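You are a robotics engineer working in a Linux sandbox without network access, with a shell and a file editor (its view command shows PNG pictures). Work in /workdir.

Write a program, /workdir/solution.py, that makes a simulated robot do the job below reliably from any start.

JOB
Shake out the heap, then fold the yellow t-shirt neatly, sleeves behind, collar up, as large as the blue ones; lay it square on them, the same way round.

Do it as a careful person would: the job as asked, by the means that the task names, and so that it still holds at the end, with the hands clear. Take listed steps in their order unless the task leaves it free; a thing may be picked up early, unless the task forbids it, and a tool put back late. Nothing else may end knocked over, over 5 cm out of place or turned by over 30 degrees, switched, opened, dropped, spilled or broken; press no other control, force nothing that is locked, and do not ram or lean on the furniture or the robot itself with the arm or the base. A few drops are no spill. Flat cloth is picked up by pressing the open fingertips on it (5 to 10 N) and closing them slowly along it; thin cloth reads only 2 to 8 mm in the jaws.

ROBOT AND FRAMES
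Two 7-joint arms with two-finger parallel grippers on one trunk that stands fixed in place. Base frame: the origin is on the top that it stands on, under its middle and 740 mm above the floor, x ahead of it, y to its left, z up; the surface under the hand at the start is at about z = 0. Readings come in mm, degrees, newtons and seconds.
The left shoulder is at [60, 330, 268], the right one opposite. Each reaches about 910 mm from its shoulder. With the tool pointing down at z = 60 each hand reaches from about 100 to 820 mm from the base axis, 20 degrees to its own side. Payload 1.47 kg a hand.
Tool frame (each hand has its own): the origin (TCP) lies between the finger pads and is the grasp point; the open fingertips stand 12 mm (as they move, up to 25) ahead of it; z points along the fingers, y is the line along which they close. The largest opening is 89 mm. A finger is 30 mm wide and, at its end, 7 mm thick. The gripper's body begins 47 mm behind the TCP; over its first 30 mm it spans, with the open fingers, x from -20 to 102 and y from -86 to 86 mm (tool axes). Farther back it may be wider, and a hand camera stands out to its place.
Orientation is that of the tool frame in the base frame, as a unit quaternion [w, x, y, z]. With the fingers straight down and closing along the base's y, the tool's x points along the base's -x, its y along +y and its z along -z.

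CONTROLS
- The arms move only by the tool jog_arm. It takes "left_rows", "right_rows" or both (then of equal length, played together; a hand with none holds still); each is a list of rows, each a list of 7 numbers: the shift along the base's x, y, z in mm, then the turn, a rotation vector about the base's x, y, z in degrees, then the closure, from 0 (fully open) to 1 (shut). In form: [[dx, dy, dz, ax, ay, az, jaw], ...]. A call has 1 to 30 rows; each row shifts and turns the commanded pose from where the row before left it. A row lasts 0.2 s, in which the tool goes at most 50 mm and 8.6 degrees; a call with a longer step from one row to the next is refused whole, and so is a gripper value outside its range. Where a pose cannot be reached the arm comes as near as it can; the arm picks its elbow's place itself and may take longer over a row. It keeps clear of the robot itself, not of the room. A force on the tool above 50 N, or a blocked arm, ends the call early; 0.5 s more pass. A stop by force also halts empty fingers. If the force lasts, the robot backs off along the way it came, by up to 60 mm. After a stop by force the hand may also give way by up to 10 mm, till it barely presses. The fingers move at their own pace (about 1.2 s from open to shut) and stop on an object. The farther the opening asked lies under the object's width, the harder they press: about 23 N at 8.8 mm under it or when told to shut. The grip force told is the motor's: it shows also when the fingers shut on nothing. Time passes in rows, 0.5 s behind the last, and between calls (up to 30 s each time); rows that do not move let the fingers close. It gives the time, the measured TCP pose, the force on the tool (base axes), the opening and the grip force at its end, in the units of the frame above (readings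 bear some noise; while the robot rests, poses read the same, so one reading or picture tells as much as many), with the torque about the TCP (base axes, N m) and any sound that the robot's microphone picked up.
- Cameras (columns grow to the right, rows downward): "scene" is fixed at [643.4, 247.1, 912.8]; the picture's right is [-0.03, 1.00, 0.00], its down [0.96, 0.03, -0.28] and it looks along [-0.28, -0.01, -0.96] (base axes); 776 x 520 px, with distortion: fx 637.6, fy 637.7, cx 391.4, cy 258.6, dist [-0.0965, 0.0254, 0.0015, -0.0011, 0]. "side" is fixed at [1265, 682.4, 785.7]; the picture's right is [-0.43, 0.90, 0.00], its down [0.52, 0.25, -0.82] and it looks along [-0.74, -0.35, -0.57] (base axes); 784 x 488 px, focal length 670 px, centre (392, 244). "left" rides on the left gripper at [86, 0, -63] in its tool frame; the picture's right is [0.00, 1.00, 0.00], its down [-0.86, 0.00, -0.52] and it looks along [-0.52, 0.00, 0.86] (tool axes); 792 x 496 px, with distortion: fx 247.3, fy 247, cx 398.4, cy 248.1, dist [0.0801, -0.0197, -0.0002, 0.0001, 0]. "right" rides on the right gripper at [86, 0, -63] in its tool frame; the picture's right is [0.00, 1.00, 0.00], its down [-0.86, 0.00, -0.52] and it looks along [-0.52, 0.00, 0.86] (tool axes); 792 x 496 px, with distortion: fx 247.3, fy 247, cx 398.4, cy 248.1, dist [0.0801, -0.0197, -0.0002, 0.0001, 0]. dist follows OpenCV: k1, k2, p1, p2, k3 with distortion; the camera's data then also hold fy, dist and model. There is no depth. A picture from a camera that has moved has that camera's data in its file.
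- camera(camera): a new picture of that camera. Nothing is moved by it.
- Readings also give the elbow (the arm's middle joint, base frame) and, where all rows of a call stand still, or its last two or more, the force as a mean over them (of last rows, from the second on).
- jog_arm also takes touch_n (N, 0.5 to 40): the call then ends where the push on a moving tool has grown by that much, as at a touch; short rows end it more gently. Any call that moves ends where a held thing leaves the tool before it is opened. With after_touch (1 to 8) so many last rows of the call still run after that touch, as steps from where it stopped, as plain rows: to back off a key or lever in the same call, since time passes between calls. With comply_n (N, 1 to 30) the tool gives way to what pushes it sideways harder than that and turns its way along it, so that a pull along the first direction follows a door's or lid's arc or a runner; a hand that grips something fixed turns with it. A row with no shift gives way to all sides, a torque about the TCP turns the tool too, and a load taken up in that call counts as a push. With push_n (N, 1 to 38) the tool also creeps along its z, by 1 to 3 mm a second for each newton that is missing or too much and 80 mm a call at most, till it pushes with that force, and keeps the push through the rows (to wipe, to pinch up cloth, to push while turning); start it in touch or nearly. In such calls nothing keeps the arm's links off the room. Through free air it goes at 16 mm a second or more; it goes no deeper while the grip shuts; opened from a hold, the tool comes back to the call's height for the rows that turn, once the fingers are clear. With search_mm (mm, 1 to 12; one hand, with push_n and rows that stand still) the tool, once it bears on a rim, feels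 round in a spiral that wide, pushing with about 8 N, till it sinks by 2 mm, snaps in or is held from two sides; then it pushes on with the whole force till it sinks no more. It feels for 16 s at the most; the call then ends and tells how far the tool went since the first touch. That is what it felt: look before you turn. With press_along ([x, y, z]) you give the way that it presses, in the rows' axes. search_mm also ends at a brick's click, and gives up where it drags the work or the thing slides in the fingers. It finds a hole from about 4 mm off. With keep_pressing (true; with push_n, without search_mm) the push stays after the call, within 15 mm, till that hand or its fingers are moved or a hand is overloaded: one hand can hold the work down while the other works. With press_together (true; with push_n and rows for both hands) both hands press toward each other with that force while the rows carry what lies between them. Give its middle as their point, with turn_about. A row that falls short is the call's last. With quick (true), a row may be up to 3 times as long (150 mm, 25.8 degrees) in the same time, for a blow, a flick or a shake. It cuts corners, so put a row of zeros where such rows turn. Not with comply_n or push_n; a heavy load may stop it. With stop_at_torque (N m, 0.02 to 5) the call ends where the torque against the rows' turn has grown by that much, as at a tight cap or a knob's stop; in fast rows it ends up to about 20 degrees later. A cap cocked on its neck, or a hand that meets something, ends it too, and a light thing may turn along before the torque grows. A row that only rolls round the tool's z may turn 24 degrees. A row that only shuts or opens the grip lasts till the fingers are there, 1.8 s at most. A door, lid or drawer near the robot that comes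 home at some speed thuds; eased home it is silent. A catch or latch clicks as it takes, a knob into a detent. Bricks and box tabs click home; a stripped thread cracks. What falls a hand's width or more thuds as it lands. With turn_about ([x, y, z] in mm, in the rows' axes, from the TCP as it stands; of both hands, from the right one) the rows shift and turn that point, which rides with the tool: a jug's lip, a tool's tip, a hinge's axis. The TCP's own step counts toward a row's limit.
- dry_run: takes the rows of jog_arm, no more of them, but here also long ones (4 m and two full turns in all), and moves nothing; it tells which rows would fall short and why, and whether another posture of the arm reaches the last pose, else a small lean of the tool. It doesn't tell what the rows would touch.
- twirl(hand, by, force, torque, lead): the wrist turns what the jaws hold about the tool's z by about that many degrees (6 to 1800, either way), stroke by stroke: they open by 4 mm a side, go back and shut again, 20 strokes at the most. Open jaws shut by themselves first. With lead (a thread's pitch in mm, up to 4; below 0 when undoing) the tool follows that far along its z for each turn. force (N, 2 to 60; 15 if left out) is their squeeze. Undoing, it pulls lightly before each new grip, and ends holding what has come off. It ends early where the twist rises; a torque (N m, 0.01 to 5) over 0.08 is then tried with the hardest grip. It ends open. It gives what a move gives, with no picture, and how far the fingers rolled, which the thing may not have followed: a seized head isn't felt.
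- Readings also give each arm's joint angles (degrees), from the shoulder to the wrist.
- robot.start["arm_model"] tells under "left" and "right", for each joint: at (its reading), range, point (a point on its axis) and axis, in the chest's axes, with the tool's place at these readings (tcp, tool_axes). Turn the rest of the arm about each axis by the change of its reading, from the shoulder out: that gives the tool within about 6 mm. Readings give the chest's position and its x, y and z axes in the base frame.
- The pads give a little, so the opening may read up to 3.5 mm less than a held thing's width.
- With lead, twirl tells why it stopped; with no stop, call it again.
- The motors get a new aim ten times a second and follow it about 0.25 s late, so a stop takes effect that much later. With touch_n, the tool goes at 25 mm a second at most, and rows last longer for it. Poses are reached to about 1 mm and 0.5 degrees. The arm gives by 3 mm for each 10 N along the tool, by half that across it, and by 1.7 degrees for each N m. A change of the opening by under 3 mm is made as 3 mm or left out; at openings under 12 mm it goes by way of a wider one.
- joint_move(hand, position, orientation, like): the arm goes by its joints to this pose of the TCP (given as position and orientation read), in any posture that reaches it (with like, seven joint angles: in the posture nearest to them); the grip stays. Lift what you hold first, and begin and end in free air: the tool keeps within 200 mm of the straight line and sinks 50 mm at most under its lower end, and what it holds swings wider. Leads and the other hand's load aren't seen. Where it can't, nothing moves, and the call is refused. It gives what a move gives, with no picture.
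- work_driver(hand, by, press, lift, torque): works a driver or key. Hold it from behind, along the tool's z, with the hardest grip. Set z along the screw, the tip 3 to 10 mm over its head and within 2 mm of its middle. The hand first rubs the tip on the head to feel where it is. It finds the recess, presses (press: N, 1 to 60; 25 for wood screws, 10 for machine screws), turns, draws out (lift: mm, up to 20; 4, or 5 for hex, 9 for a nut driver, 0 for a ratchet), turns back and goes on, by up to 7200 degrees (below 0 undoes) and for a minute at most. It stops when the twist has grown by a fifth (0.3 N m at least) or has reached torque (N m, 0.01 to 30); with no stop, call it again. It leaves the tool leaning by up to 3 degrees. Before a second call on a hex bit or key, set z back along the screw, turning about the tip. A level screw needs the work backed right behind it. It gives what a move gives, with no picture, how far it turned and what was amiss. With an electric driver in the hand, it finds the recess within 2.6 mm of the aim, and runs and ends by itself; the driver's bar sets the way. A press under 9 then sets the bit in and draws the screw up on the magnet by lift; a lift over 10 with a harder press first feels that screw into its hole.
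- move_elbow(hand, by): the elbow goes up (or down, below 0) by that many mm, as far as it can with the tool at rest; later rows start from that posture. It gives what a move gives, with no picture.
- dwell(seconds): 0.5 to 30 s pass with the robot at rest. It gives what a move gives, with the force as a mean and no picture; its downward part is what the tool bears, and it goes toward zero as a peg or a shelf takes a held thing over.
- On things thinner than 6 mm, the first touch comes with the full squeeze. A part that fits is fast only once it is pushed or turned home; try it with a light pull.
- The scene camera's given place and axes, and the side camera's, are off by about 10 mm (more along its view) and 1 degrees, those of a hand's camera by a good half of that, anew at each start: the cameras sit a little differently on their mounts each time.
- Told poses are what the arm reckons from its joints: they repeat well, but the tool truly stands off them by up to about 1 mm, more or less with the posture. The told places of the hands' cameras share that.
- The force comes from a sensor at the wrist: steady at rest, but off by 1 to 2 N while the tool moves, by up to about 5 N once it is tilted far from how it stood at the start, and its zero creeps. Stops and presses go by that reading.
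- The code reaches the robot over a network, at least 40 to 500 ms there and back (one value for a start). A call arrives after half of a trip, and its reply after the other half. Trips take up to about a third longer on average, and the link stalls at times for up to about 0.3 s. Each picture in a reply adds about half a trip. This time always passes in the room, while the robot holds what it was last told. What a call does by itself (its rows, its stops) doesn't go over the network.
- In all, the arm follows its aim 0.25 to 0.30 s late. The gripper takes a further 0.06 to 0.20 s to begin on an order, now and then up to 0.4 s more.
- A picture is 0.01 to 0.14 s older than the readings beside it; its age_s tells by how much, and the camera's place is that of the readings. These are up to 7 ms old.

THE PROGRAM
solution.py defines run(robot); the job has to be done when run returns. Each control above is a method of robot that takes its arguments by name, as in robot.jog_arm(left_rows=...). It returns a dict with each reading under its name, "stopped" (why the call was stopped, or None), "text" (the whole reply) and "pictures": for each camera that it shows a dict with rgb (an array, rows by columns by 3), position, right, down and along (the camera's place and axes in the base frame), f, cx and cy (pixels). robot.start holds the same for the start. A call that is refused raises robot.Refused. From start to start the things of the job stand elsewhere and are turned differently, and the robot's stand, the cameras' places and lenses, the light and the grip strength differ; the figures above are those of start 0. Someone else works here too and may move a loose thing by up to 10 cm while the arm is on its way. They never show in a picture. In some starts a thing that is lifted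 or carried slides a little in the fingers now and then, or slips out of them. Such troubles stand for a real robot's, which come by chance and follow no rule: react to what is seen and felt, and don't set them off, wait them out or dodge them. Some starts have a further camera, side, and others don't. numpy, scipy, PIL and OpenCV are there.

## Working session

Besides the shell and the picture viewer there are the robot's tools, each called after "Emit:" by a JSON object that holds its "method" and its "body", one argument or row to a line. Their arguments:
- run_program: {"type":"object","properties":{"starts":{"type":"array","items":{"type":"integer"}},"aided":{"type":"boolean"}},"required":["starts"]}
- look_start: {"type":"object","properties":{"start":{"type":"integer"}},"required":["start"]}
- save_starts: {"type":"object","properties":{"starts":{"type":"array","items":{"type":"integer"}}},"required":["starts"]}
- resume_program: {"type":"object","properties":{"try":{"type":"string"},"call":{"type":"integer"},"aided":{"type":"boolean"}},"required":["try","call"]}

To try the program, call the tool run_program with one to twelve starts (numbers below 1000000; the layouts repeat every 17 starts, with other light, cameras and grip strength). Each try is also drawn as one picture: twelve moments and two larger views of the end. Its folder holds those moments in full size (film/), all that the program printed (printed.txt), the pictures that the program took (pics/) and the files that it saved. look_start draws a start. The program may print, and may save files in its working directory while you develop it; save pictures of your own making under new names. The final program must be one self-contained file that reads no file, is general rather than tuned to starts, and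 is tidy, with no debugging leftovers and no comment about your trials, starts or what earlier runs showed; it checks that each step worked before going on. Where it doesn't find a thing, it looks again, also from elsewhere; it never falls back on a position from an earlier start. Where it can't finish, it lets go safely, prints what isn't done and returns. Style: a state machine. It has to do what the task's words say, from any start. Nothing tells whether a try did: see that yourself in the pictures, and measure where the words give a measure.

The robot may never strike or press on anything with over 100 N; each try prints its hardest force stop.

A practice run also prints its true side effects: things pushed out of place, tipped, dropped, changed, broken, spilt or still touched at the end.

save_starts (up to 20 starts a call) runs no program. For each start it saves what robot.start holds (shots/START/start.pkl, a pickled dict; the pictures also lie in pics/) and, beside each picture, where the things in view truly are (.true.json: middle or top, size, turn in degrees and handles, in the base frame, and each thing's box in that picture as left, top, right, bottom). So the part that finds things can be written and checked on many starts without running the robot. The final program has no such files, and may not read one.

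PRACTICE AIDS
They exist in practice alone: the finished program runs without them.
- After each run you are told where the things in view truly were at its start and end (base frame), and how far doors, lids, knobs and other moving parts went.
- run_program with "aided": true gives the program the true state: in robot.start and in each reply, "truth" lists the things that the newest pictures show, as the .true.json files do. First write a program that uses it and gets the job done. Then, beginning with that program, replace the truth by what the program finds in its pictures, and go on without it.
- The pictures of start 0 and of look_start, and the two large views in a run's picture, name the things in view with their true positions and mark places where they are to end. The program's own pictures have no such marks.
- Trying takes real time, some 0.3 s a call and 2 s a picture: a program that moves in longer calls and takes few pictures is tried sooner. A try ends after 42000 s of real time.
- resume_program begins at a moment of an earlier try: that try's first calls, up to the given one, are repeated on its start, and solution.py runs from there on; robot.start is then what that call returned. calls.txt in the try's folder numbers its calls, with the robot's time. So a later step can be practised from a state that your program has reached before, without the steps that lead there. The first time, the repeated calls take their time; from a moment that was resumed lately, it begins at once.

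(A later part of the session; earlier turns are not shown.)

```bash
cd /workdir; cat src/f_plans.py
```

```text
# ---------------------------------------------------------------- planning the folds

FOLD_OPENING, FOLD_MARGIN = 32.0, 6.0   # the jaws' opening at an edge, and how far inside it the outer finger is set
INSET = FOLD_OPENING + FOLD_MARGIN
FLAP_ROLL = 4.0       # a fold comes out this much short of the line that the cloth is mirrored about
STROKE = 45.0         # how far the fingers stroke on after letting go
HEM_GRIP, SLEEVE_GRIP = 32.0, 333.0     # how far up from the hem a side is taken
SHOULDER_GRIP = 76.0  # how far from the middle the shoulders are taken for the last fold
FOLD_LEANS = (0, 0, 6, 14, 22, 26, 26, 10)


def fold_keys(grip, target, yaw, base):
    """Pinch, carry over to the target with the fingers leaning back toward the fold, stroke on and leave.
    The arc is as low as lets the cloth peel off the table without dragging."""
    way = target - grip.held
    ahead, radius = unit(way * [1, 1, 0]), max(norm(way[:2]) / 2, 28)
    arc = [grip.held + share * way + height * radius * UP
           for share, height in ((0.12, 0.35), (0.3, 0.68), (0.5, 0.8), (0.7, 0.68), (0.88, 0.35), (1, 0))]
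    beyond = target + STROKE * ahead
    keys = grip.keys(yaw, base)
    for place, lean in zip(arc + [beyond + 3 * UP, beyond + HOVER * UP], FOLD_LEANS):
        forced = easy_lean(place - base)
        keys.append(Key(place, yaw, 6 + lean + forced + 0.15 * place[2], 28 + forced, 15, -lean * max(1 - forced / 25, 0) * ahead))
    return keys


def side_fold(frame, side, line, edges=((HEM[0], HEM_GRIP), (SLEEVE_TIP[0] - 14, SLEEVE_GRIP))):
    """Held points and targets for folding a side in along a line, taking it at these points of its edge."""
    held = np.array(edges, float) - [INSET, 0]
    targets = np.c_[np.minimum(2 * (line + FLAP_ROLL) - held[:, 0], line - 22), held[:, 1]]
    return frame.at(held * [side, 1]) + 7 * UP, frame.at(targets * [side, 1]) + 17 * UP


def half_fold(frame, length, shoulders=(462, 462)):
    """Held points and targets for bringing the shoulders over onto the hem, or beyond it to get this length."""
    held = np.c_[[SHOULDER_GRIP, -SHOULDER_GRIP], np.subtract(shoulders, INSET)]
    top = np.mean(shoulders) + 11
    targets = np.c_[held[:, 0], top - held[:, 1] - max(2 * length - top, 0)]
    return frame.at(held) + 11 * UP, frame.at(targets) + 27 * UP


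def fold_cost(handler, held, targets):
    """How hard a two-handed move is: with the left hand at the first point, and with it at the second."""
    a, b = (np.stack([held[..., k, :], (held + targets)[..., k, :] / 2, targets[..., k, :]], -2) for k in (0, 1))
    return np.array([handler.pair_cost(a, b), handler.pair_cost(b, a)])


# ---------------------------------------------------------------- planning the way of the folded shirt to the pile

DRAW_OPENING = 42.0
DRAW_INSET, CORNER_INSET = DRAW_OPENING + 7, DRAW_OPENING + 25
PACKET_HEIGHT = 16.0
TRAIL = 185.0         # a folded shirt drawn by a corner follows like a trailer of this length
STAGE_COST = 8.0


def draw_keys(room, grip, track, yaw, base):
    """Pinch, draw the cloth along a track of places and headings, low but clear of the pile, and set it down."""
    places, angles = track
    turned = yaw + angles - angles[0]
    ahead = np.minimum(room.pile.outside(places), room.pile.outside(places + 50 * heading(angles)))
    heights = np.interp(ahead, [25, 110], [room.pile.height, 0]) + PACKET_HEIGHT + 14
    end = at_height(places[-1], room.ground(places[-1]) + PACKET_HEIGHT + 5)
    beyond = end + 0.6 * STROKE * heading(angles[-1])
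    path = [*np.c_[places[:, :2], heights], end, beyond + 12 * UP, beyond + HOVER * UP]
    return grip.keys(yaw, base) + [Key(place, turn, 18 + easy_lean(place - base), 30 + easy_lean(place - base), 18)
                                   for place, turn in zip(path, np.r_[turned, [turned[-1]] * 3])]


class Carrier:
    """Two hands on one edge drag the folded shirt exactly. Where they cannot, one hand tows it by a corner first."""

    def __init__(self, handler, size):
        self.handler, self.room, self.size = handler, handler.room, size
        pile = self.room.pile
        line = np.arange(-260, 261, 20.0)
        side, up, turn = (part.ravel() for part in np.meshgrid(line, line, np.arange(-56, 57, 8.0)))
        near = Box(pile.at(np.c_[side, up]), pile.angle + turn, size)
        costs = np.minimum(self.drag_costs(near, pile, 30).min(0) + self.hardship(near), 18 + (self.misfit(near) / 4) ** 2)
        self.tows = [Tow(self, hand, corner, near[costs < 25], costs[costs < 25]) for hand in HANDS for corner in CORNERS]

    def hardship(self, shirts):
        """Corners may brush the robot's feet, but the shirt must stay on the table."""
        brush = sum((np.maximum(radius + 10 - shirts.outside(post), 0) / 48) ** 4 for post, radius in self.handler.posts)
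        return brush + (np.maximum(-self.room.on_table(shirts.corners()), 0).max(-1) / 30) ** 2

    @staticmethod
    def edge_grips(size, edge):
        """The two held points on an edge, which lies so many degrees round from the collar."""
        out, along = heading(edge + 90)[:2], heading(edge)[:2]
        return out * (np.abs(out) @ size / 2 - DRAW_INSET) + np.outer([1, -1], along) * (np.abs(along) @ size / 2 - 28)

    def drag_costs(self, shirts, goals, doubt=0.0):
        """How hard it is to drag shirts to goals by each edge. Cloth can only be pulled: both hands must go ahead,
        even if the shirt lies off by the doubt."""
        turn, chord = wrap(goals.angle - shirts.angle), goals.origin - shirts.origin
        stages = [shirts.toward(goals, share) for share in (0, 0.33, 0.67, 1)]
        costs = np.full((4, len(turn)), 60.0)
        for cost, edge in zip(costs, (0, 90, 180, 270)):
            held = self.edge_grips(shirts.size, edge)
            aside, ahead = Frame(0 * UP, shirts.angle + turn / 2 + edge).local(chord).T
            pushed = (np.maximum(np.abs(aside) + 0.6 * doubt - 0.75 * ahead, 0)
                      + np.maximum(np.radians(np.abs(turn)) * norm(held[0] - held[1]) / 2 + doubt - ahead, 0))
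            rough = (pushed / 6) ** 2 + 4 * (aside / np.maximum(ahead, 30)) ** 2 + (turn / 45) ** 2 + norm(chord) / 200
            near = rough < 40
            places = np.stack([stage[near].at(held) for stage in stages], 1)
            step = self.room.pile.outside(places[:, 0] + DRAW_OPENING / 2 * heading(stages[0].angle[near] + edge)[:, None])
            uneven = (np.maximum(np.minimum(step + 24 + doubt / 3, 48 + doubt / 3 - step), 0) / 9) ** 2
            a, b = np.moveaxis(places + (self.room.ground(places)[..., None] + PACKET_HEIGHT) * UP, 2, 0)
            reach = np.minimum(self.handler.pair_cost(a, b), self.handler.pair_cost(b, a))
            cost[near] = (rough[near] + np.minimum(uneven, 14).max(1) + reach + 1.5 * (edge != 180)
                          + sum(self.hardship(stage[near]) for stage in stages[1:]))
        return costs

    def cost(self, shirts):
        """How hard it is to bring shirts that lie about so onto the pile."""
        tows = np.min([tow.cost(shirts) for tow in self.tows], 0)
        return np.minimum(self.drag_costs(shirts, self.room.pile, 20).min(0), tows + STAGE_COST)

    def misfit(self, shirts):
        """How far the worst edge of each shirt lies from the pile's."""
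        corners = self.room.pile.local(shirts.corners())
        return np.maximum(np.abs(corners.max(-2) - self.size / 2), np.abs(corners.min(-2) + self.size / 2)).max(-1)

    def moves(self, shirt):
        """Moves toward the pile, the best first: the cost of all that remains, where the shirt ends, the hands' jobs."""
        rng, pile, count = self.handler.rng, self.room.pile, 3000
        spread = rng.uniform(0, 1, (count, 1)) ** 2 * rng.normal(size=(count, 3))
        goals = Box(np.r_[pile.origin + 16 * spread, shirt.origin + rng.normal(size=(count, 3)) * 130],
                    np.r_[pile.angle + 4 * spread[:, 2], shirt.angle + rng.normal(size=count) * 35], shirt.size)
        later = np.minimum((self.misfit(goals) / 4) ** 2, STAGE_COST + self.cost(goals) + self.hardship(goals))
        moves = []
        for edge, costs in zip((0, 90, 180, 270), self.drag_costs(shirt, goals) + later):
            for index in np.argsort(costs)[[0, 6]]:
                stages = shirt.toward(goals[index], np.linspace(0, 1, 3 + int(norm(goals.origin[index] - shirt.origin) / 90)))
                tracks = np.moveaxis(stages.at(self.edge_grips(shirt.size, edge)), 1, 0)
                jobs = [self.job(places, stages.angle + edge) for places in tracks]
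                moves.append((costs[index], goals[index], [option for _, option in self.handler.hands_for(jobs)]))
        for tow in self.tows:
            cost, goal, places, angles = tow.way(shirt)
            if len(places) > 1:
                moves.append((cost + STAGE_COST, goal, [{tow.hand: self.job(places, angles)}]))
        return sorted(moves, key=lambda move: move[0])

    def job(self, places, angles):
        held = at_height(places[0], self.room.ground(places[0]) + PACKET_HEIGHT)
        return Grip(held, heading(angles[0]), DRAW_OPENING), (places, angles)


class Tow:
    """The ways in which one hand can draw the folded shirt by one corner, grown backward from where it may end."""
    STEP, CELL, SECTOR = 35.0, 28.0, 8.0
    BENDS = np.array([0, 1 / 600, -1 / 600, 1 / 300, -1 / 300, 1 / 190, -1 / 190])

    def __init__(self, carrier, hand, corner, ends, end_costs):
        self.hand, self.corner, self.size = hand, corner, carrier.size
        self.behind = TRAIL + CORNER_INSET - norm(self.size / 2)   # from the shirt's middle back to the trailer's tail
        self.skew = bearing(corner * self.size) - 90
        self.costs = np.full((80, 80, int(360 / self.SECTOR)), 50.0)
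        reach = carrier.handler.reach[hand]
        (tail, angle), cost, parent = self.tail(ends), end_costs + 3.0 * (corner[1] > 0), np.full(len(end_costs), -1)
        layers, first = [], 0
        while True:
            cost = cost + (reach.cost(tail + TRAIL * heading(angle) + 50 * UP) / 9) ** 2
            cells = np.ravel_multi_index(self.cells(tail, angle), self.costs.shape)
            order = np.argsort(cost)
            keep = order[np.unique(cells[order], return_index=True)[1]]
            keep = keep[cost[keep] < self.costs.flat[cells[keep]] - 0.3]
            self.costs.flat[cells[keep]] = cost[keep]
            layers.append((tail[keep], angle[keep], cost[keep], parent[keep]))
            if not len(keep):
                break
            bend, grown = np.tile(self.BENDS, len(keep)), np.repeat(keep, len(self.BENDS))
            turn = np.degrees(bend * self.STEP)
            tail, angle = tail[grown] - self.STEP * heading(angle[grown] - turn / 2), angle[grown] - turn
            cost = cost[grown] + 0.08 + 0.6 * (200 * bend) ** 2 + carrier.hardship(self.shirt(tail, angle))
            parent, first = first + np.repeat(np.arange(len(keep)), len(self.BENDS)), first + len(keep)
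        self.tails, self.angles, self.totals, self.parents = (np.concatenate(part) for part in zip(*layers))
        self.costs = ndi.minimum_filter(self.costs, 2, mode="wrap")

    def cells(self, tails, angles):
        x, y = np.clip(tails[:, :2] / self.CELL + 40, 0, 79).astype(int).T
        return x, y, (angles // self.SECTOR).astype(int) % self.costs.shape[2]

    def tail(self, shirts):
        angle = shirts.angle + self.skew
        return shirts.origin - self.behind * heading(angle), angle

    def shirt(self, tails, angles):
        return Box(tails + self.behind * heading(angles), angles - self.skew, self.size)

    def cost(self, shirts):
        return self.costs[self.cells(*self.tail(shirts))]

    def way(self, shirt):
        """The best way from where the shirt lies: its cost, where the shirt ends, the hand's places and headings."""
        if not len(self.totals):
            return np.inf, shirt, [], []
        tail, angle = self.tail(shirt)
        misses = norm(self.tails - tail) ** 2 + norm(self.tails - tail + TRAIL * (heading(self.angles) - heading(angle))) ** 2
        totals = self.totals + misses / 400
        chain = [totals.argmin()]
        while self.parents[chain[-1]] >= 0:
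            chain.append(self.parents[chain[-1]])
        angles = np.degrees(np.unwrap(np.radians(np.r_[angle, self.angles[chain[1:]]])))
        places = self.tails[chain] + TRAIL * heading(angles)
        places[0] = shirt.at(self.corner * shirt.size / 2) - CORNER_INSET * heading(angle)
        for _ in range(2):
            places[1:-1] = (places[:-2] + 2 * places[1:-1] + places[2:]) / 4
        chosen = np.unique(np.r_[0, np.arange(len(chain) - 1, 0, -2)])
        return totals.min(), self.shirt(self.tails[chain[-1]], angles[-1]), places[chosen], angles[chosen]


# ---------------------------------------------------------------- planning where and how the shirt is laid out

class Spots:
    """Places all over the table for laying the shirt out. The grips end near a spot's origin, the cloth trails up."""

    def __init__(self, handler, carrier):
        self.handler, room, size = handler, handler.room, carrier.size
        u, v, angle = np.meshgrid(np.arange(room.end - TABLE_LENGTH, room.end, 30.0),
                                  np.arange(room.wall - TABLE_DEPTH, room.wall, 30.0), np.arange(0, 360, 12.0))
        frames = Frame(u.reshape(-1, 1) * room.axes[0] + v.reshape(-1, 1) * room.axes[1], angle.ravel())
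        usable = handler.free(frames.at([(0, 20), (0, 150), (0, 300)])).min(1) > 30
        self.frames = frames = frames[usable]
        outline = pattern()[::3]
        gaps = handler.free(frames.at(outline), np.maximum(np.abs(outline[:, 0]) - 135, 0))
        cramped = (np.maximum(25 - gaps, 0) / 14) ** 2 + (np.maximum(25 - handler.free(frames.at(outline)), 0) / 50) ** 2
        roomy = cramped.max(1) < 40
        frames = frames[roomy]
        folds = [side_fold(frames, side, size[0] / 2) for side in (1, -1)] + [half_fold(frames, size[1])]
        folded = Box(frames.at([0, size[1] / 2]), frames.angle + 180, size)
        costs = np.full(u.size, 80.0)
        costs[np.flatnonzero(usable)[roomy]] = np.minimum(
            cramped.max(1)[roomy] + sum(fold_cost(handler, *fold).min(0) for fold in folds) + 0.5 * carrier.cost(folded), 80)
        nearby = ndi.uniform_filter(costs.reshape(u.shape), 3, mode=["nearest", "nearest", "wrap"])
        self.folding = (0.6 * costs + 0.4 * nearby.ravel())[usable]   # how hard the rest of the job is from each spot
        self.folding -= self.folding.min()

    def holding(self, points):
        """How hard it is to take two points of the laid cloth: with the left hand at the first, and at the second."""
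        places = self.frames.at(points) + 8 * UP
        return np.array([self.handler.pair_cost(places[:, [k]], places[:, [1 - k]]) for k in (0, 1)])

    def layings(self, hands, hold, liking):
        """Ways to lay out the hanging cloth by drawing it along, the best first: cost, spot and the hands' paths.
        Liking gives more cost for each spot, by the side (1, -1) of it at which the left hand ends."""
        handler, frames = self.handler, self.frames
        length = hold.hang + 40
        footprint = np.stack(np.meshgrid(np.linspace(-0.5, 0.5, 4) * hold.width, np.linspace(0, length - 20, 5)), -1)
        cramped = (np.maximum(30 - handler.free(frames.at(footprint.reshape(-1, 2)), 25), 0) ** 2).mean(1) / 60
        starts = frames.at([(-hold.span / 2, length), (hold.span / 2, length)])
        cramped += (np.maximum(60 - handler.room.from_walls(starts), 0) ** 2).sum(1) / 300
        shares, options = np.array([1, 0.7, 0.35, 0]), []
        for side in (1, -1)[:len(hands)]:
            base = cramped + liking(side)
            near = np.argsort(base)[:2500]
            spots = frames[near]
            for lift in (1.0, 0.85, 0.7):
                paths = {}
                for hand in hands:
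                    offset = side * hold.span / 2 * (1 if hand == "left" else -1)
                    places = spots.at(np.c_[offset + 0 * shares, 25 + shares * length])
                    paths[hand] = places + np.maximum(shares * lift * length, handler.room.ground(places))[..., None] * UP + 10 * UP
                if len(hands) == 2:
                    cost = handler.pair_cost(paths["left"], paths["right"])
                else:
                    cost = handler.reach[hands[0]].path_cost(paths[hands[0]])
                cost = cost + base[near] + 130 * (1 - lift) ** 2 + 8 * (1 - lift)
                options += [(cost[i], spots[i], {hand: path[i] for hand, path in paths.items()}) for i in np.argsort(cost)[:80]]
        chosen, tried = [], []
        for option in sorted(options, key=lambda option: option[0]):
            path = np.concatenate(list(option[2].values()))
            if all(norm(path - earlier).max() > 70 for earlier in tried):
                tried.append(path)
                chosen.append(option)
        return chosen

    def lay_keys(self, grips, paths, ahead):
        """Pinch, rise in two keys to the top of the path, come down it, stroke on and leave."""
        middle = np.mean([grip.held for grip in grips.values()], 0)
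        top = np.mean([path[0] for path in paths.values()], 0)
        pair = len(grips) == 2
        turn = 0.0
        if pair:
            turn = (wrap(bearing(paths["left"][0] - paths["right"][0]) - 90)
                    - wrap(bearing(grips["left"].held - grips["right"].held) - 90))
        keys = {}
        for hand, grip in grips.items():
            base, path = self.handler.bases[hand], paths[hand]
            radial = bearing(grip.held - base)
            last_radial = radial + wrap(bearing(path[-1] - base) - radial)
            yaw = grip.yaws(base)[0]
            if pair:
                # The pinched edge, which lies across the jaws, is to end pointing ahead.
                last_yaw = yaw + turn + wrap(bearing(ahead) - bearing(grip.outward) - turn).clip(-70, 70)
            else:
                last_yaw = last_radial + wrap(2 * (bearing(ahead) + 90 - last_radial)) / 2
            twist = (yaw - radial + last_yaw - last_radial) / 2
            if abs(twist) > 95:
                yaw, last_yaw = yaw - np.copysign(180, twist), last_yaw - np.copysign(180, twist)
            swing = 35 if pair else 70
            rise = []
            for share, height in ((0.1, 0.3), (0.55, 0.8)):
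                out = spin(np.radians(share * turn) * UP) @ (grip.held - middle)
                out = unit(out) * min(0.92 * norm(out), norm(path[0] - top))
                rise.append(Key(at_height(middle + share * (top - middle) + out, height * top[2]),
                                yaw + share * (last_yaw - yaw), 80 * height, 70 * height + 25, swing + 15))
            forced = easy_lean(path[-1] - base)
            down = [Key(place, last_yaw, roll, pitch, swing)
                    for place, roll, pitch in zip(path, (85, 75, 55, 28), (65, 60, 55, 30 + forced))]
            beyond = path[-1] + STROKE * ahead
            keys[hand] = grip.keys(yaw, base) + rise + down + [Key(beyond + 3 * UP, last_yaw, 28, 30 + forced, swing),
                                                               Key(beyond + HOVER * UP, last_yaw, 40, 40 + forced, swing)]
        return keys
```

```bash
cd /workdir; cat dev/lib.py dev/aid.py dev/mock0.py dev/spots.py dev/net.py dev/gen.py dev/exp005.py
```

```text
import glob,pickle,json,sys,time
exec(compile(''.join(open(f).read() for f in sorted(glob.glob('/workdir/src/[a-z]_*.py'))),'/tmp/all_src.py','exec'))
open('/tmp/all_src.py','w').write(''.join(open(f).read() for f in sorted(glob.glob('/workdir/src/[a-z]_*.py'))))
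np.set_printoptions(precision=1,suppress=True,linewidth=160)
ROOMS={**{i:(45,1032,430) for i in(0,1,8,11)},**{i:(-45,530,545) for i in(3,4,5,12,13,16)},**{i:(-45,622,545) for i in(2,6,7,10)},9:(-45,718,555),14:(135,290,425),15:(45,430,418)}
def start(i): return pickle.load(open(f'/workdir/shots/{i}/start.pkl','rb'))
def arms_of(s): return {h:Arm(s['arm_model'][h],np.array(s['chest position']),h=='left') for h in HANDS}
def loadview(f):
    p=json.load(open(f.replace('.png','.json'))); p['rgb']=cv2.imread(f)[...,::-1].copy(); return View(p)
def recs(f):
    with open(f,'rb') as fh:
        while True:
            try: yield pickle.load(fh)
            except EOFError: return
"""logging wrapper round the robot"""
import sys; sys.path.insert(0,'/workdir/dev')
from lib import *
class Logged:
    def __init__(s,robot):
        s.r=robot; s.start=robot.start; s.Refused=robot.Refused; s.t0=s.tl=time.time(); s.n=0; s.f=open('log.pkl','wb'); s.yellow=None; s.t=0; s.note(robot.start)
        print('clock',time.strftime('%H:%M:%S'))
    def note(s,r):
        for t in r.get('truth') or []:
            if 'yellow' in t['name']: s.yellow=t
    def __getattr__(s,name):
        def f(**k):
            t=time.time(); think=t-s.tl
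            try: r=getattr(s.r,name)(**k)
            except s.Refused as e: print('REFUSED',name,e,flush=True); s.tl=time.time(); raise
            s.n+=1; s.note(r); s.tl=time.time()
            pickle.dump((name,k,{a:b for a,b in r.items() if a!='pictures'}),s.f); s.f.flush()
            dt=(r.get('time') or s.t)-s.t; s.t+=dt; rows=k.get('left_rows') or k.get('right_rows') or []
            print(s.n,name,k.get('camera') or k.get('hand') or len(rows),'push'*('push_n' in k),'| think %.1f real %.0f/%.0f t %.1f(+%.1f)'%(think,s.tl-t,s.tl-s.t0,s.t,dt),r['stopped'] or '',
              *([f"{h[0]}{np.round(r[h+'_position']).astype(int).tolist()} w{r[h+'_width']:.1f} f{norm(np.array(r[h+'_force'])):.0f}" for h in HANDS] if 'left_position' in r else []),
              *(['dq %.0f'%np.abs(np.array(k['like'])-r[k['hand']+'_joint angles']).max()] if name=='joint_move' else []),flush=True)
            return r
        return f
def true_pile(truth):
    if not any('blue' in t['name'] for t in truth): return Pile([-300,200,0],heading(45),(330,330),41)
    t=max([t for t in truth if 'blue' in t['name']],key=lambda t:t['centre'][2])
    return Pile(t['centre'],heading(t['yaw']+90),t['size'][:2],41)
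def chart_picture(chart,outline=None,marks=()):
    im=np.ascontiguousarray(chart.merged(lambda rgb:rgb,0)[...,::-1]); im=np.clip(im*(110/max(np.median(im[chart.source>=0]),1)),0,255).astype('u1')
    if outline is not None: im[tuple(np.round(chart.index(outline.rim)).astype(int).T[::-1])]=(0,0,255)
    im=np.ascontiguousarray(im.transpose(1,0,2)[::-1,::-1]); n=len(im)-1
    for name,p in marks:
        i=chart.index(p); c=(int(n-i[1]),int(n-i[0])); cv2.circle(im,c,3,(255,0,0),-1); cv2.putText(im,name,(c[0]+4,c[1]-4),0,.45,(255,255,255),1)
    return im
"""kinematics-only stand-in for the robot: catches exceptions"""
import sys; sys.path.insert(0,'/workdir/dev')
from lib import *
class Refused(Exception): pass
class Kin:
    Refused=Refused
    def __init__(s,i):
        s.start=start(i); s.arms=arms_of(s.start); s.q={h:np.radians(s.start[h+'_joint angles']) for h in HANDS}; s.w={h:88.8 for h in HANDS}; s.t=0
        a,e,w=ROOMS[i%17]; s.room=Room(a,e,w); s.pl=Planner(s.arms,s.room); s.minc=999; s.i=i
        th={}
        for f in glob.glob(f'/workdir/shots/{i}/pics/*.true.json'):
            for t in json.load(open(f))['things']: th[(t['name'],t['centre'][2])]=t
        s.truth=s.start['truth']=sorted(th.values(),key=lambda t:(t['name'][0]!='y',-t['centre'][2]))
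    def reply(s,stopped=None):
        r=dict(stopped=stopped,text='',time=round(s.t,1),truth=s.truth)
        for h in HANDS:
            p,R=s.arms[h].pose(s.q[h][None]); x,y,z,w=Rotation.from_matrix(R[0]).as_quat()
            r.update({h+'_position':p[0].tolist(),h+'_orientation':[w,x,y,z],h+'_joint angles':np.degrees(s.q[h]).tolist(),h+'_width':max(s.w[h],4),h+'_force':[0,0,0],h+'_gripper_force':0})
        return r
    def check(s,what):
        c=min(s.pl.clearance(h,s.q[h][None],s.arms[other(h)].spheres(s.q[other(h)][None])[0])[0] for h in HANDS)
        if c<10 and c<s.minc-3: print('   MOCK clearance',round(c),what)
        s.minc=c if c<10 else 999
    def jog_arm(s,left_rows=None,right_rows=None,quick=False,**k):
        rows={h:np.array(r) for h,r in(('left',left_rows),('right',right_rows)) if r is not None}
        cmd={h:[a[0] for a in s.arms[h].pose(s.q[h][None])] for h in rows}; n=len(next(iter(rows.values())))
        assert n<=30 and not(quick and 'push_n' in k)
        for j in range(n):
            for h,r in rows.items():
                assert norm(r[j,:3])<=50*(1+2*quick) and norm(r[j,3:6])<=8.6*(1+2*quick) and 0<=r[j,6]<=1,r[j]
                cmd[h]=[cmd[h][0]+r[j,:3],spin(np.radians(r[j,3:6]))@cmd[h][1]]
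                q,m=s.arms[h].follow(s.q[h][None],*cmd[h],4); s.q[h]=q[0]; s.w[h]=89*(1-r[j,6])
                if m[0]>10: print('   MOCK miss',h,m)
            s.check('jog')
        s.t+=n*.2+.5; return s.reply()
    def joint_move(s,hand,position,orientation,like):
        a=s.q[hand]; b=np.radians(like)
        for t in np.linspace(0,1,12): s.q[hand]=a+t*(b-a); s.check('jm')
        s.t+=1.5+np.abs(b-a).max()*1.5; return s.reply()
    def dwell(s,seconds): s.t+=seconds; return s.reply()
    def camera(s,camera):
        p=dict(s.start['pictures'][camera])
        if camera in HANDS:
            P,R=[a[0] for a in s.arms[camera].pose(s.q[camera][None])]; ax=CAMERA_AXES@R.T
            p.update(position=P+R@CAMERA_PLACE,right=ax[0],down=ax[1],along=ax[2])
        v=View(p); im=np.zeros_like(p['rgb']); im[:]=(130,120,100)
        cv2.fillPoly(im,[v.project(np.array(s.truth[0]['corners'])*[1,1,0]).astype('i4')],(150,120,40)); p['rgb']=im
        return dict(stopped=None,text='',pictures={camera:p},truth=s.truth)
import sys; sys.path.insert(0,'/workdir/dev')
from lib import *
from mock0 import Kin
PILES={2:(-211,99,50),3:(-262,231,44),4:(-268,172,38),5:(-237,176,20),6:(-201,173,65),7:(-189,150,49),9:(-164,121,61),10:(-172,147,35),12:(-227,122,50),13:(-271,166,27),16:(-295,261,60),15:(-250,-420,45)}
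def true_pile(i):
    k=Kin(i); b=[t for t in k.truth if 'blue' in t['name']]
    if b and i%17 not in(15,): return Box(b[0]['centre'],b[0]['yaw']+90,(205,226),41.)
    x,y,a=PILES[i%17]; return Box([x,y,0],a,(205,226),41.)
def setup(i):
    k=Kin(i); room=k.room; room.pile=true_pile(i); T=[time.time()]; h=Handler(Body(k),room); size=np.array([208.,234.]); T+=[time.time()]
    C=Carrier(h,size); T+=[time.time()]; S=Spots(h,C); T+=[time.time()]; S.T=np.diff(T); return k,h,C,S,size
def canvas(room,h):
    im=np.full((440,440,3),255,'u1'); px=lambda p:np.stack([220-p[...,1]/4.6,240-p[...,0]/4.6],-1).astype('i4')
    c=np.array([(room.end-a)*room.axes[0]+(room.wall-b)*room.axes[1] for a,b in((0,0),(1430,0),(1430,810),(0,810))]); cv2.fillPoly(im,[px(c)],(190,215,225)); cv2.line(im,px(c[0]),px(c[1]),(0,0,0),3)
    for p,r in h.posts: cv2.circle(im,px(p),int(r/4.6),(60,60,60),-1)
    cv2.fillPoly(im,[px(room.pile.corners())],(200,140,60)); cv2.circle(im,px(room.pile.at([0,100])),4,(90,40,0),-1); return im,px
def info(p): return p and {hd[0]:(round(float(x.strain),1),round(np.degrees(np.arccos(-x.frames[1][2,2])))) for hd,x in p[1].items()}
class HH: span,hang,width=300,450,340
if __name__=='__main__':
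    ims=[]
    for i in map(int,sys.argv[1:]):
        k,h,C,S,size=setup(i); im,px=canvas(h.room,h)
        L={s:S.layings(HANDS,HH,lambda side:S.folding+1000*(side!=s))[0] for s in(1,-1)}; c,f,paths=min(L.values(),key=lambda l:l[0])
        print(i,S.T,{s:(round(l[0]),l[1].origin[:2].round().tolist(),int(l[1].angle),int(l[2]['left'][0,2])) for s,l in L.items()})
        cv2.polylines(im,[px(f.at(pattern()[:len(pattern())//2])),px(f.at(pattern()[len(pattern())//2:]))],False,(0,140,220),2)
        for (held,tg),out in zip([side_fold(f,s,104) for s in(1,-1)]+[half_fold(f,234)],(f.side,-f.side,f.up)):
            t=time.time(); ways=h.hands_for([(Grip(a,out,FOLD_OPENING),b) for a,b in zip(held,tg)]); print('   fold %.0f'%fold_cost(h,held,tg).min(),info(h.plan_any([o for _,o in ways],fold_keys)),'%.0fs'%(time.time()-t),end='')
        print(); shirt=Box(f.at([0,117]),f.angle+180,size)
        for step in range(3):
            t=time.time()
            for n,(c,goal,options) in enumerate(C.moves(shirt)[:4]):
                p=h.plan_any(options,lambda *a:draw_keys(h.room,*a))
                if p: break
            print('   move',n,'%.1f'%c,info(p),'misfit %.0f'%C.misfit(goal),'%.0fs'%(time.time()-t),end='')
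            if not p: break
            for x in p[1].values(): cv2.polylines(im,[px(x.positions[:-2])],False,(0,0,255) if len(p[1])==1 else (0,140,0),1)
            shirt=goal; cv2.polylines(im,[px(goal.corners())],True,(0,0,0),1)
            if C.misfit(goal)<15: break
        print(flush=True); cv2.putText(im,str(i),(5,20),0,.7,(0,0,0),2); ims.append(im)
    while len(ims)%3: ims.append(ims[0]*0)
    cv2.imwrite('/tmp/m.jpg',np.vstack([np.hstack(ims[i:i+3]) for i in range(0,len(ims),3)]))
"""contour net: data and training"""
import sys; sys.path.insert(0,'/workdir/dev')
import gen,draw,pickle,time,os
from lib import *
CL={}
def cl(mi):
    if mi not in CL: CL[mi]=gen.Cloth(*gen.MESHES[mi])
    return CL[mi]
INSET=24.
def observe(c,x,rng,noise=1.):
    """outline as a chart would give it, and the maps for the labels"""
    x=np.array(x[:,:3],'f4'); m=(x[:,:2].min(0)+x[:,:2].max(0))/2; d=x[:,:2]-m
    for _ in range(2): x[:,:2]+=noise*rng.normal(size=2)*2.2*np.sin(d@rng.normal(size=2)/110+rng.uniform(0,6.3))[:,None]
    if rng.random()<.3*noise: x[:,:2]+=rng.normal(size=2)*5*np.tanh((d@heading(rng.uniform(0,360))[:2]-rng.normal()*130)/8)[:,None]/2
    x[:,2]*=1+noise*rng.uniform(-.2,.5)
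    eye=np.r_[m+rng.normal(size=2)*130*noise,rng.uniform(330,700)]; step=3.; size=int(((x[:,:2].max(0)-x[:,:2].min(0)).max()+120)/step); o=m-size*step/2
    z,a,b,cnt=draw.geometry(c,x,o,step,size,eye,4.); mask=cv2.GaussianBlur((z>0).astype('f4'),(0,0),rng.uniform(.6,1.3))+noise*.1*draw.blobs(rng,size,size//4)>rng.uniform(.35,.6)
    return Outline(Grid(np.r_[o,0],step),largest_patch(mask)),cnt
def labels(o,cnt):
    b=cv2.GaussianBlur(cnt,(0,0),7/o.grid.step); p=o.rim+INSET*o.inward; s=np.stack([o.grid.at(np.ascontiguousarray(b[...,k]),p) for k in range(4)],1)
    m=s/np.maximum(s[:,3:],1e-3); cover=np.clip((o.inside(p)-2)/8,0,1)
    q=np.array([[np.exp(-np.maximum(m[:,2]-2*(m[:,0]*u*sg+m[:,1]*v)+u*u+v*v-150,0)/(2*w*w))*cover for sg in(1,-1)] for (u,v),w in list(draw.TARGETS.values())[:3]])
    return np.c_[q.max(1).T,np.clip(np.abs(m[:,0])/262,0,1),np.clip(m[:,1]/473,0,1),np.clip((s[:,3]-2)/4,0,1)].astype('f4'),q
def sample(d,rng):
    x=d['x'].astype('f4')*[rng.choice([-1,1]),1,1]; x[:,:2]=x[:,:2]@(spin(np.array([0,0,rng.uniform(0,6.3)]))[:2,:2]*rng.uniform(.96,1.04)+rng.normal(size=(2,2))*.012)
    o,cnt=observe(cl(d['mi']),x,rng); return o.features().astype('f2'),labels(o,cnt)[0].astype('f2')
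class Net:
    def __init__(s,F,W=40,dil=(1,3,9,20,2,6),out=6,seed=0):
        r=np.random.default_rng(seed); s.dil=dil; n=lambda *sh,k=1.:(r.normal(size=sh)*k/np.sqrt(sh[0])).astype('f4')
        s.P=[n(F+1,W)]
        for d in dil: s.P+=[n(6,W),n(W+1,W,k=.6)]
        s.P+=[n(W+1,out,k=.2)]; s.P[-1][-1,:3]=-3; s.m=[0*p for p in s.P]; s.v=[0*p for p in s.P]; s.t=0
    def forward(s,X,lens,keep=False):
        P=s.P; st=np.r_[0,np.cumsum(lens)[:-1]]; s0=np.repeat(st,lens); L=np.repeat(lens,lens); i=np.arange(len(X))-s0
        h=np.maximum(X@P[0][:-1]+P[0][-1],0); mem=[h]
        for k,d in enumerate(s.dil):
            D,Wt=P[1+2*k],P[2+2*k]; idx=[s0+(i+j*d)%L for j in(-2,-1,0,1,2)]; taps=[h if j==2 else h.take(idx[j],0) for j in range(5)]
            mean=np.add.reduceat(h,st)/lens[:,None].astype('f4'); g=np.repeat(mean*D[5],lens,0)
            for j in range(5): g+=taps[j]*D[j]
            a=np.maximum(g@Wt[:-1]+Wt[-1],0); h=h+a-0*a if False else h+a; mem.append((idx,taps,mean,g,a))
        y=h@P[-1][:-1]+P[-1][-1]
        if keep: s.mem=X,lens,st,mem,h
        return 1/(1+np.exp(-np.clip(y,-20,20)))
    def backward(s,dy,lr,wd=.02):
        X,lens,st,mem,h=s.mem; P=s.P; G=[None]*len(P); lin=lambda x,d:np.r_[x.T@d,d.sum(0)[None]]
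        G[-1]=lin(h,dy); dh=dy@P[-1][:-1].T
        for k in range(len(s.dil))[::-1]:
            idx,taps,mean,g,a=mem[k+1]; D,Wt=P[1+2*k],P[2+2*k]; da=dh*(a>0); G[2+2*k]=lin(g,da); dg=da@Wt[:-1].T; sg=np.add.reduceat(dg,st)
            G[1+2*k]=np.array([np.einsum('nw,nw->w',t,dg) for t in taps]+[(sg*mean).sum(0)]); dh=dh+np.repeat(sg*D[5]/lens[:,None].astype('f4'),lens,0)
            for j in range(5): dh+=(dg if j==2 else dg.take(idx[4-j],0))*D[j]
        G[0]=lin(X,dh*(mem[0]>0)); s.t+=1
        for p,g,m,v in zip(P,G,s.m,s.v):
            m+=.1*(g-m); v+=.01*(g*g-v); p-=lr*(m/(1-.9**s.t)/(np.sqrt(v/(1-.99**s.t))+1e-8)+wd*p)
    def __call__(s,o): f=o.features(); return s.forward(f,np.array([len(f)]))
WT=np.array([3,2,2,.5,.7,.4],'f4')
def pack(items): return np.concatenate([a for a,_ in items]).astype('f4'),np.concatenate([b for _,b in items]).astype('f4'),np.array([len(a) for a,_ in items])
def score(net,val):
    X,Y,lens=pack(val); p=net.forward(X,lens); e=np.cumsum(lens); out=[]
    for k in range(3):
        r=np.array([(Y[b-n:b,k][p[b-n:b,k].argmax()],Y[b-n:b,k].max()) for b,n in zip(e,lens)]); out.append(r[:,0].sum()/r[:,1].sum())
    return round(float((-(Y*np.log(p+1e-6)+(1-Y)*np.log(1-p+1e-6))*WT).sum(1).mean()),4),np.round(out,3).tolist()
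def train(name,seconds,W=40,dil=(1,3,9,20,2,6),init=None,lr=4e-3,reuse=8):
    rng=np.random.default_rng(1); D=gen.load(); val=[sample(d,rng) for d in D[:400]]; D=D[400:]; buf=[sample(D[rng.integers(len(D))],rng) for _ in range(300)]
    net=pickle.load(open(init,'rb')) if init else Net(buf[0][0].shape[1],W,dil); t0=tl=time.time(); n=0; print('params',sum(p.size for p in net.P),len(D),flush=True)
    while time.time()<t0+seconds:
        for _ in range(24//reuse):
            it=sample(D[rng.integers(len(D))],rng)
            if len(buf)<9000: buf.append(it)
            else: buf[rng.integers(len(buf))]=it
        X,Y,lens=pack([buf[i] for i in rng.integers(len(buf),size=24)]); p=net.forward(X,lens,True); f=(time.time()-t0)/seconds
        net.backward((p-Y)*WT/len(X),np.float32(lr*min(1,n/200+.02)*(.02+.98*(1+np.cos(np.pi*min(f,1)))/2))); n+=1
        if time.time()>tl+max(seconds/15,20) or f>.999:
            tl=time.time(); D=gen.load()[400:]; net.mem=None; print(n,len(D),score(net,val),flush=True); pickle.dump(net,open(f'/workdir/data/{name}.net','wb'))
    net.mem=None; pickle.dump(net,open(f'/workdir/data/{name}.net','wb')); print('end',n,score(net,val))
"""states of the local cloth under a noisy oracle policy"""
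from acts import *
import pickle,os
MESHES=[(18.5+.25*(i%10),i) for i in range(20)]
def make(mi,rng):
    U=rng.uniform
    return Cloth(*MESHES[mi],ell=U(11,16.5),mu=U(.3,.7),mug=U(.3,.6),th=U(2.6,3.3),soft=U(.05,.2),icm=U(.4,.6),damp=U(.3,1.2))
class Seen:
    def __init__(s,c):
        s.o,z,a,sums=mask_of(c); s.mask=z>0; s.area=s.mask.sum()*16.; s.q=heat(sums,4.); j,i=np.nonzero(s.mask); s.pts=np.c_[s.o[0]+4*i,s.o[1]+4*j,0*i]
        s.rim=s.pts[(ndi.distance_transform_edt(s.mask)<1.5)[j,i]]; s.best={}
        for k,nm in enumerate(TARGETS):
            for sg in(0,1): j,i=np.unravel_index(s.q[k,sg].argmax(),s.mask.shape); s.best[nm+str(sg)]=float(s.q[k,sg,j,i]),np.r_[s.o+[4*i,4*j],0]
    def inward(s,p): return un(s.pts[nrm(s.pts-p)<60].mean(0)-p+1e-6)
    def tip(s,d): p=s.rim[(s.rim@d).argmax()]; return p+22*s.inward(p)
PAIRS=[('A0','A1',1),('H0','H1',.9),('S0','S1',.6),('A0','S1',.6),('A1','S0',.6),('H0','S1',.5),('H1','S0',.5),('H0','A1',.5),('H1','A0',.5),('H0','S0',.45),('H1','S1',.45),('H0','A0',.45),('H1','A1',.45)]
def choose(s,rng,last):
    r=rng.random(); B=s.best
    if r<.72:
        opts=[(w*min(B[a][0],B[b][0])*rng.uniform(.7,1.3),(a,b)) for a,b,w in PAIRS if nrm(B[a][1]-B[b][1])>170]
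        opts+=[(.24*B[a][0]*rng.uniform(.7,1.3),(a,)) for a in B if a[0]!='N']
        v,names=max(opts)
        if v>.1: return '-'.join(names),[B[a][1]+np.r_[rng.normal(size=2)*7,0] for a in names]
        if last is not None: return 'trail',[s.tip(-last)]
    m=s.pts.mean(0); d=un(s.rim[(nrm(s.rim-m)*rng.uniform(.7,1.3,len(s.rim))).argmax()]-m)
    if r>.84:
        for _ in range(5):
            p=[s.tip(d),s.tip(hd(brg(d)+rng.uniform(70,290)))]
            if nrm(p[0]-p[1])>170: return 'tips',p
    return 'tip',[s.tip(d)]
def fold(c,rng):
    s=Seen(c); d=hd(rng.uniform(0,360)); p=[s.tip(d)] if rng.random()<.5 else [s.tip(hd(brg(d)+k)) for k in(-35,35)]
    h=Hands(c,p,[brg(s.inward(q)) for q in p]); L=rng.uniform(50,330)
    h.by(-d*L/2+UPv*L*rng.uniform(.25,.5),300); h.to((h.p-d*L/2)*[1,1,0]+20*UPv,300); h.release()
def run(seed,until):
    rng=np.random.default_rng(seed); os.makedirs('/workdir/data',exist_ok=True); f=open(f'/workdir/data/g{seed}.pkl','ab')
    while time.time()<until and not os.path.exists('/workdir/data/stop'):
        mi=int(rng.integers(len(MESHES))); c=make(mi,rng); heap(c,rng); last=None; act=dict(kind='heap'); flats=0
        for k in range(9):
            c.set(c.x[:,:3]-np.r_[c.x[:,:2].mean(0),0]); s=Seen(c)
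            if not np.isfinite(c.x).all() or s.area<15000: break
            pickle.dump(dict(mi=mi,k=k,x=c.x[:,:3].astype('f2'),area=s.area,cross=c.cross,best={a:b[0] for a,b in s.best.items()},par=(c.ell,c.mu,c.mug,c.th),**act),f); f.flush()
            if s.area>150000:
                flats+=1
                if rng.random()<.3: fold(c,rng); act=dict(kind='fold'); last=None; continue
                if flats>1 or rng.random()<.5: break
            if act['kind']=='fold' and rng.random()<.4: fold(c,rng); continue
            kind,p=choose(s,rng,last); shake=[None,'jerk','swing'][rng.integers(3)]; slip=rng.random()<.06
            def spy(h,a):
                if slip: c.drop(int(rng.integers(len(p))))
            sign=int(rng.choice([-1,1])); h=pick(c,p,[brg(s.inward(q))+rng.normal()*15 for q in p],rng,sign,shake,spy=spy,speed=rng.uniform(280,480))
            last=getattr(h,'ahead',None); act=dict(kind=kind,shake=shake,slip=slip,uv=h.uv,span=getattr(h,'span',0),hang=getattr(h,'hang',0),sign=sign,ahead=last,q=[s.best[a][0] for a in kind.split('-') if a in s.best])
def load(pattern='g*'):
    import glob; out=[]
    for n in sorted(glob.glob(f'/workdir/data/{pattern}.pkl')):
        with open(n,'rb') as f:
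            while True:
                try: out.append(pickle.load(f))
                except Exception: break
    return out
if __name__=='__main__': run(int(sys.argv[1]),time.time()+float(sys.argv[2]))
import sys; sys.path.insert(0,'/workdir/dev')
from aid import *
import traceback
NAMES=['H1','H2','S1','S2']
def layout(robot):
    return min(range(34),key=lambda i:np.abs(np.array(start(i)['left_position'])-robot.start['left_position']).max())
class Exp:
    def __init__(s,robot,variant):
        s.robot=robot; s.body=Body(robot); s.k=0; s.variant=variant
        views=[View(p) for k,p in robot.start['pictures'].items() if k!='side']
        s.room=find_room(views,[a.base for a in s.body.arms.values()]); s.room.pile=true_pile(robot.start['truth'])
        print('room',bearing(s.room.axes[0]),s.room.end,s.room.wall)
        s.h=Handler(s.body,s.room)
    def see(s,points):
        views=s.h.survey(points); t=s.robot.yellow; s.k+=1
        chart=Chart(points.mean(0),500,views,s.room); mask=largest_patch((chart.merged(yellowness)>0)&(s.room.on_table(chart.cells)>-80))
        s.o=Outline(chart,mask); s.c=dict(zip(NAMES,np.array(t['own_corners'],float))); s.c['N']=np.array(t['neck'],float)
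        print('SEE',s.k,'area %.0f'%s.o.area,'open',t['lies_open'],'top',t['top_z'],{k:(v.tolist(),round(float(s.o.inside(v)))) for k,v in s.c.items()},flush=True)
        print('   dists',{a+b:round(float(norm(s.c[a]-s.c[b]))) for i,a in enumerate(s.c) for b in list(s.c)[i+1:]})
        cv2.imwrite(f'chart{s.k}.jpg',chart_picture(chart,s.o,s.c.items()))
    def grip(s,tip,play=25):
        d=s.o.inward(tip); return Grip(tip+d*(34 if s.o.inside(tip)<12 else 22),bearing(d),play)
    def lay(s,*a):
        if time.time()-s.robot.t0>2900: raise TimeoutError
        try: s.lay_(*a)
        except Trouble as e:
            print('TROUBLE',e,s.body.now['text'][:300])
            if str(e).startswith('no '): raise Trouble('no plan')
            Rows(s.body,HANDS).by(2*UP,opening=89,least=5).by(80*UP*(min(s.body.pose(h)[0][2] for h in HANDS)<120)).play()
            s.see(np.array(s.robot.yellow['centre'])*[1,1,0]+heading(np.arange(0,360,15.))*250); s.ahead=heading(0.)
    def lay_(s,grips,span,hang,wide,style):
        foot=np.array([(b,a) for b in np.linspace(-20,hang,7) for a in np.linspace(-wide/2,wide/2,5)])
        for n,(cost,keys,ahead) in enumerate(s.h.lay_options(grips,span,hang,foot)):
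            courses=s.h.plan(keys); print('  option',n,'%.1f'%cost,list(keys),bool(courses))
            if courses or n>14: break
        if not courses: raise Trouble('no plan')
        for h,c in courses.items(): print('  ',h,c.positions.round().tolist(),'strain %.1f'%c.strain)
        if len(courses)==2:
            mid=sum(c.positions for c in courses.values())/2
            for c in courses.values(): c.positions[3:]-=unit(c.positions-mid)[3:]*35
        s.h.pinch(courses); P=lambda i:s.h.poses(courses,i)
        rows=Rows(s.body,courses).by(25*UP,130).to(P(2),300).to(P(3),420).to(P(4),420)
        if len(courses)==2:
            rows.play(); rows=Rows(s.body,courses); mid=sum(p for p,_ in rows.poses.values())/2
            rows.to({h:(p+unit(p-mid)*65,R) for h,(p,R) in rows.poses.items()},25).play(touch_n=4); print(s.body.now['text'][:400])
            for h,c in courses.items(): c.positions[4:]+=s.body.pose(h)[0]-c.positions[4]-unit(c.positions[4]-mid)*6
            print('SPAN',norm(s.body.pose('left')[0]-s.body.pose('right')[0]))
            rows=Rows(s.body,courses).to(P(4))
        if style=='swing':
            for _ in range(2): rows.to(P(4.45),550).to(P(4),550)
        elif style=='wide':
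            for _ in range(2): rows.to(P(4.8),450).to(P(4),450)
        elif style=='jerk':
            for _ in range(2): rows.to(P(3.2),740).to(P(4),740)
        rows.rest(2).play()
        t=s.robot.yellow; print('HANG',{k:v for k,v in zip(NAMES+['N'],t['own_corners']+[t['neck']])},t['lies_open'])
        s.body.look('side')
        Rows(s.body,courses).to(P(5),350).to(P(6),350).to(P(7),300).play()
        s.h.let_go(courses)
        end=np.mean([c.positions[-2] for c in courses.values()],0)*[1,1,0]; s.ahead=ahead
        s.robot.dwell(seconds=1); s.robot.dwell(seconds=1)
        s.see(end-foot[:,:1]*ahead+foot[:,1:]*np.cross(UP,ahead))
    def pair(s,a,b,style):
        D={'H1H2':(330,480,520),'S1S2':(510,430,520),'H1S2':(560,360,560),'H2S1':(560,360,560),'H1S1':(370,480,480),'H2S2':(370,480,480)}[a+b]
        print('PAIR',a,b); s.lay([s.grip(s.c[a],40),s.grip(s.c[b],40)],*D,style)
    def go(s):
        c=np.array(s.robot.yellow['centre'])*[1,1,0]; first,style,pref=s.variant
        s.see(c+heading(np.arange(0,360,15.))*150)
        if first=='tip': tip=s.o.rim[(norm(s.o.rim-s.o.centre)).argmax()]
        else: tip=s.c[first]
        s.lay([s.grip(tip)],0,450,200,style)
        tip=s.o.rim[(s.o.rim@s.ahead).argmin()]
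        s.lay([s.grip(tip)],0,580,240,style)
        for k in range(2):
            def cost(p): return sum(max(float(s.o.inside(s.c[x]))-10,0) for x in(p[:2],p[2:]))+max(170-norm(s.c[p[:2]]-s.c[p[2:]]),0)
            P={p:cost(p)+(0 if p[0]+p[2]==pref[k] or (pref[k]=='D' and p in('H1S2','H2S1')) else 25) for p in('H1H2','S1S2','H1S2','H2S1','H1S1','H2S2')}
            print(P)
            for p in sorted(P,key=P.get)[:3]:
                try: s.pair(p[:2],p[2:],style); break
                except Trouble as e:
                    print('TROUBLE',e)
                    if str(e)!='no plan': raise
VARIANTS={2:('tip','swing',['HH','SS']),9:('S1','wide',['SS','HH']),5:('tip','jerk',['D','HH']),1:('tip','wide',['HH','HH']),6:('N','jerk',['D','SS']),3:('S1','swing',['HH','HH'])}
def run(robot):
    i=layout(robot); print('start',i); robot=Logged(robot)
    try: Exp(robot,VARIANTS[i]).go()
    except Exception: traceback.print_exc(file=sys.stdout)
```

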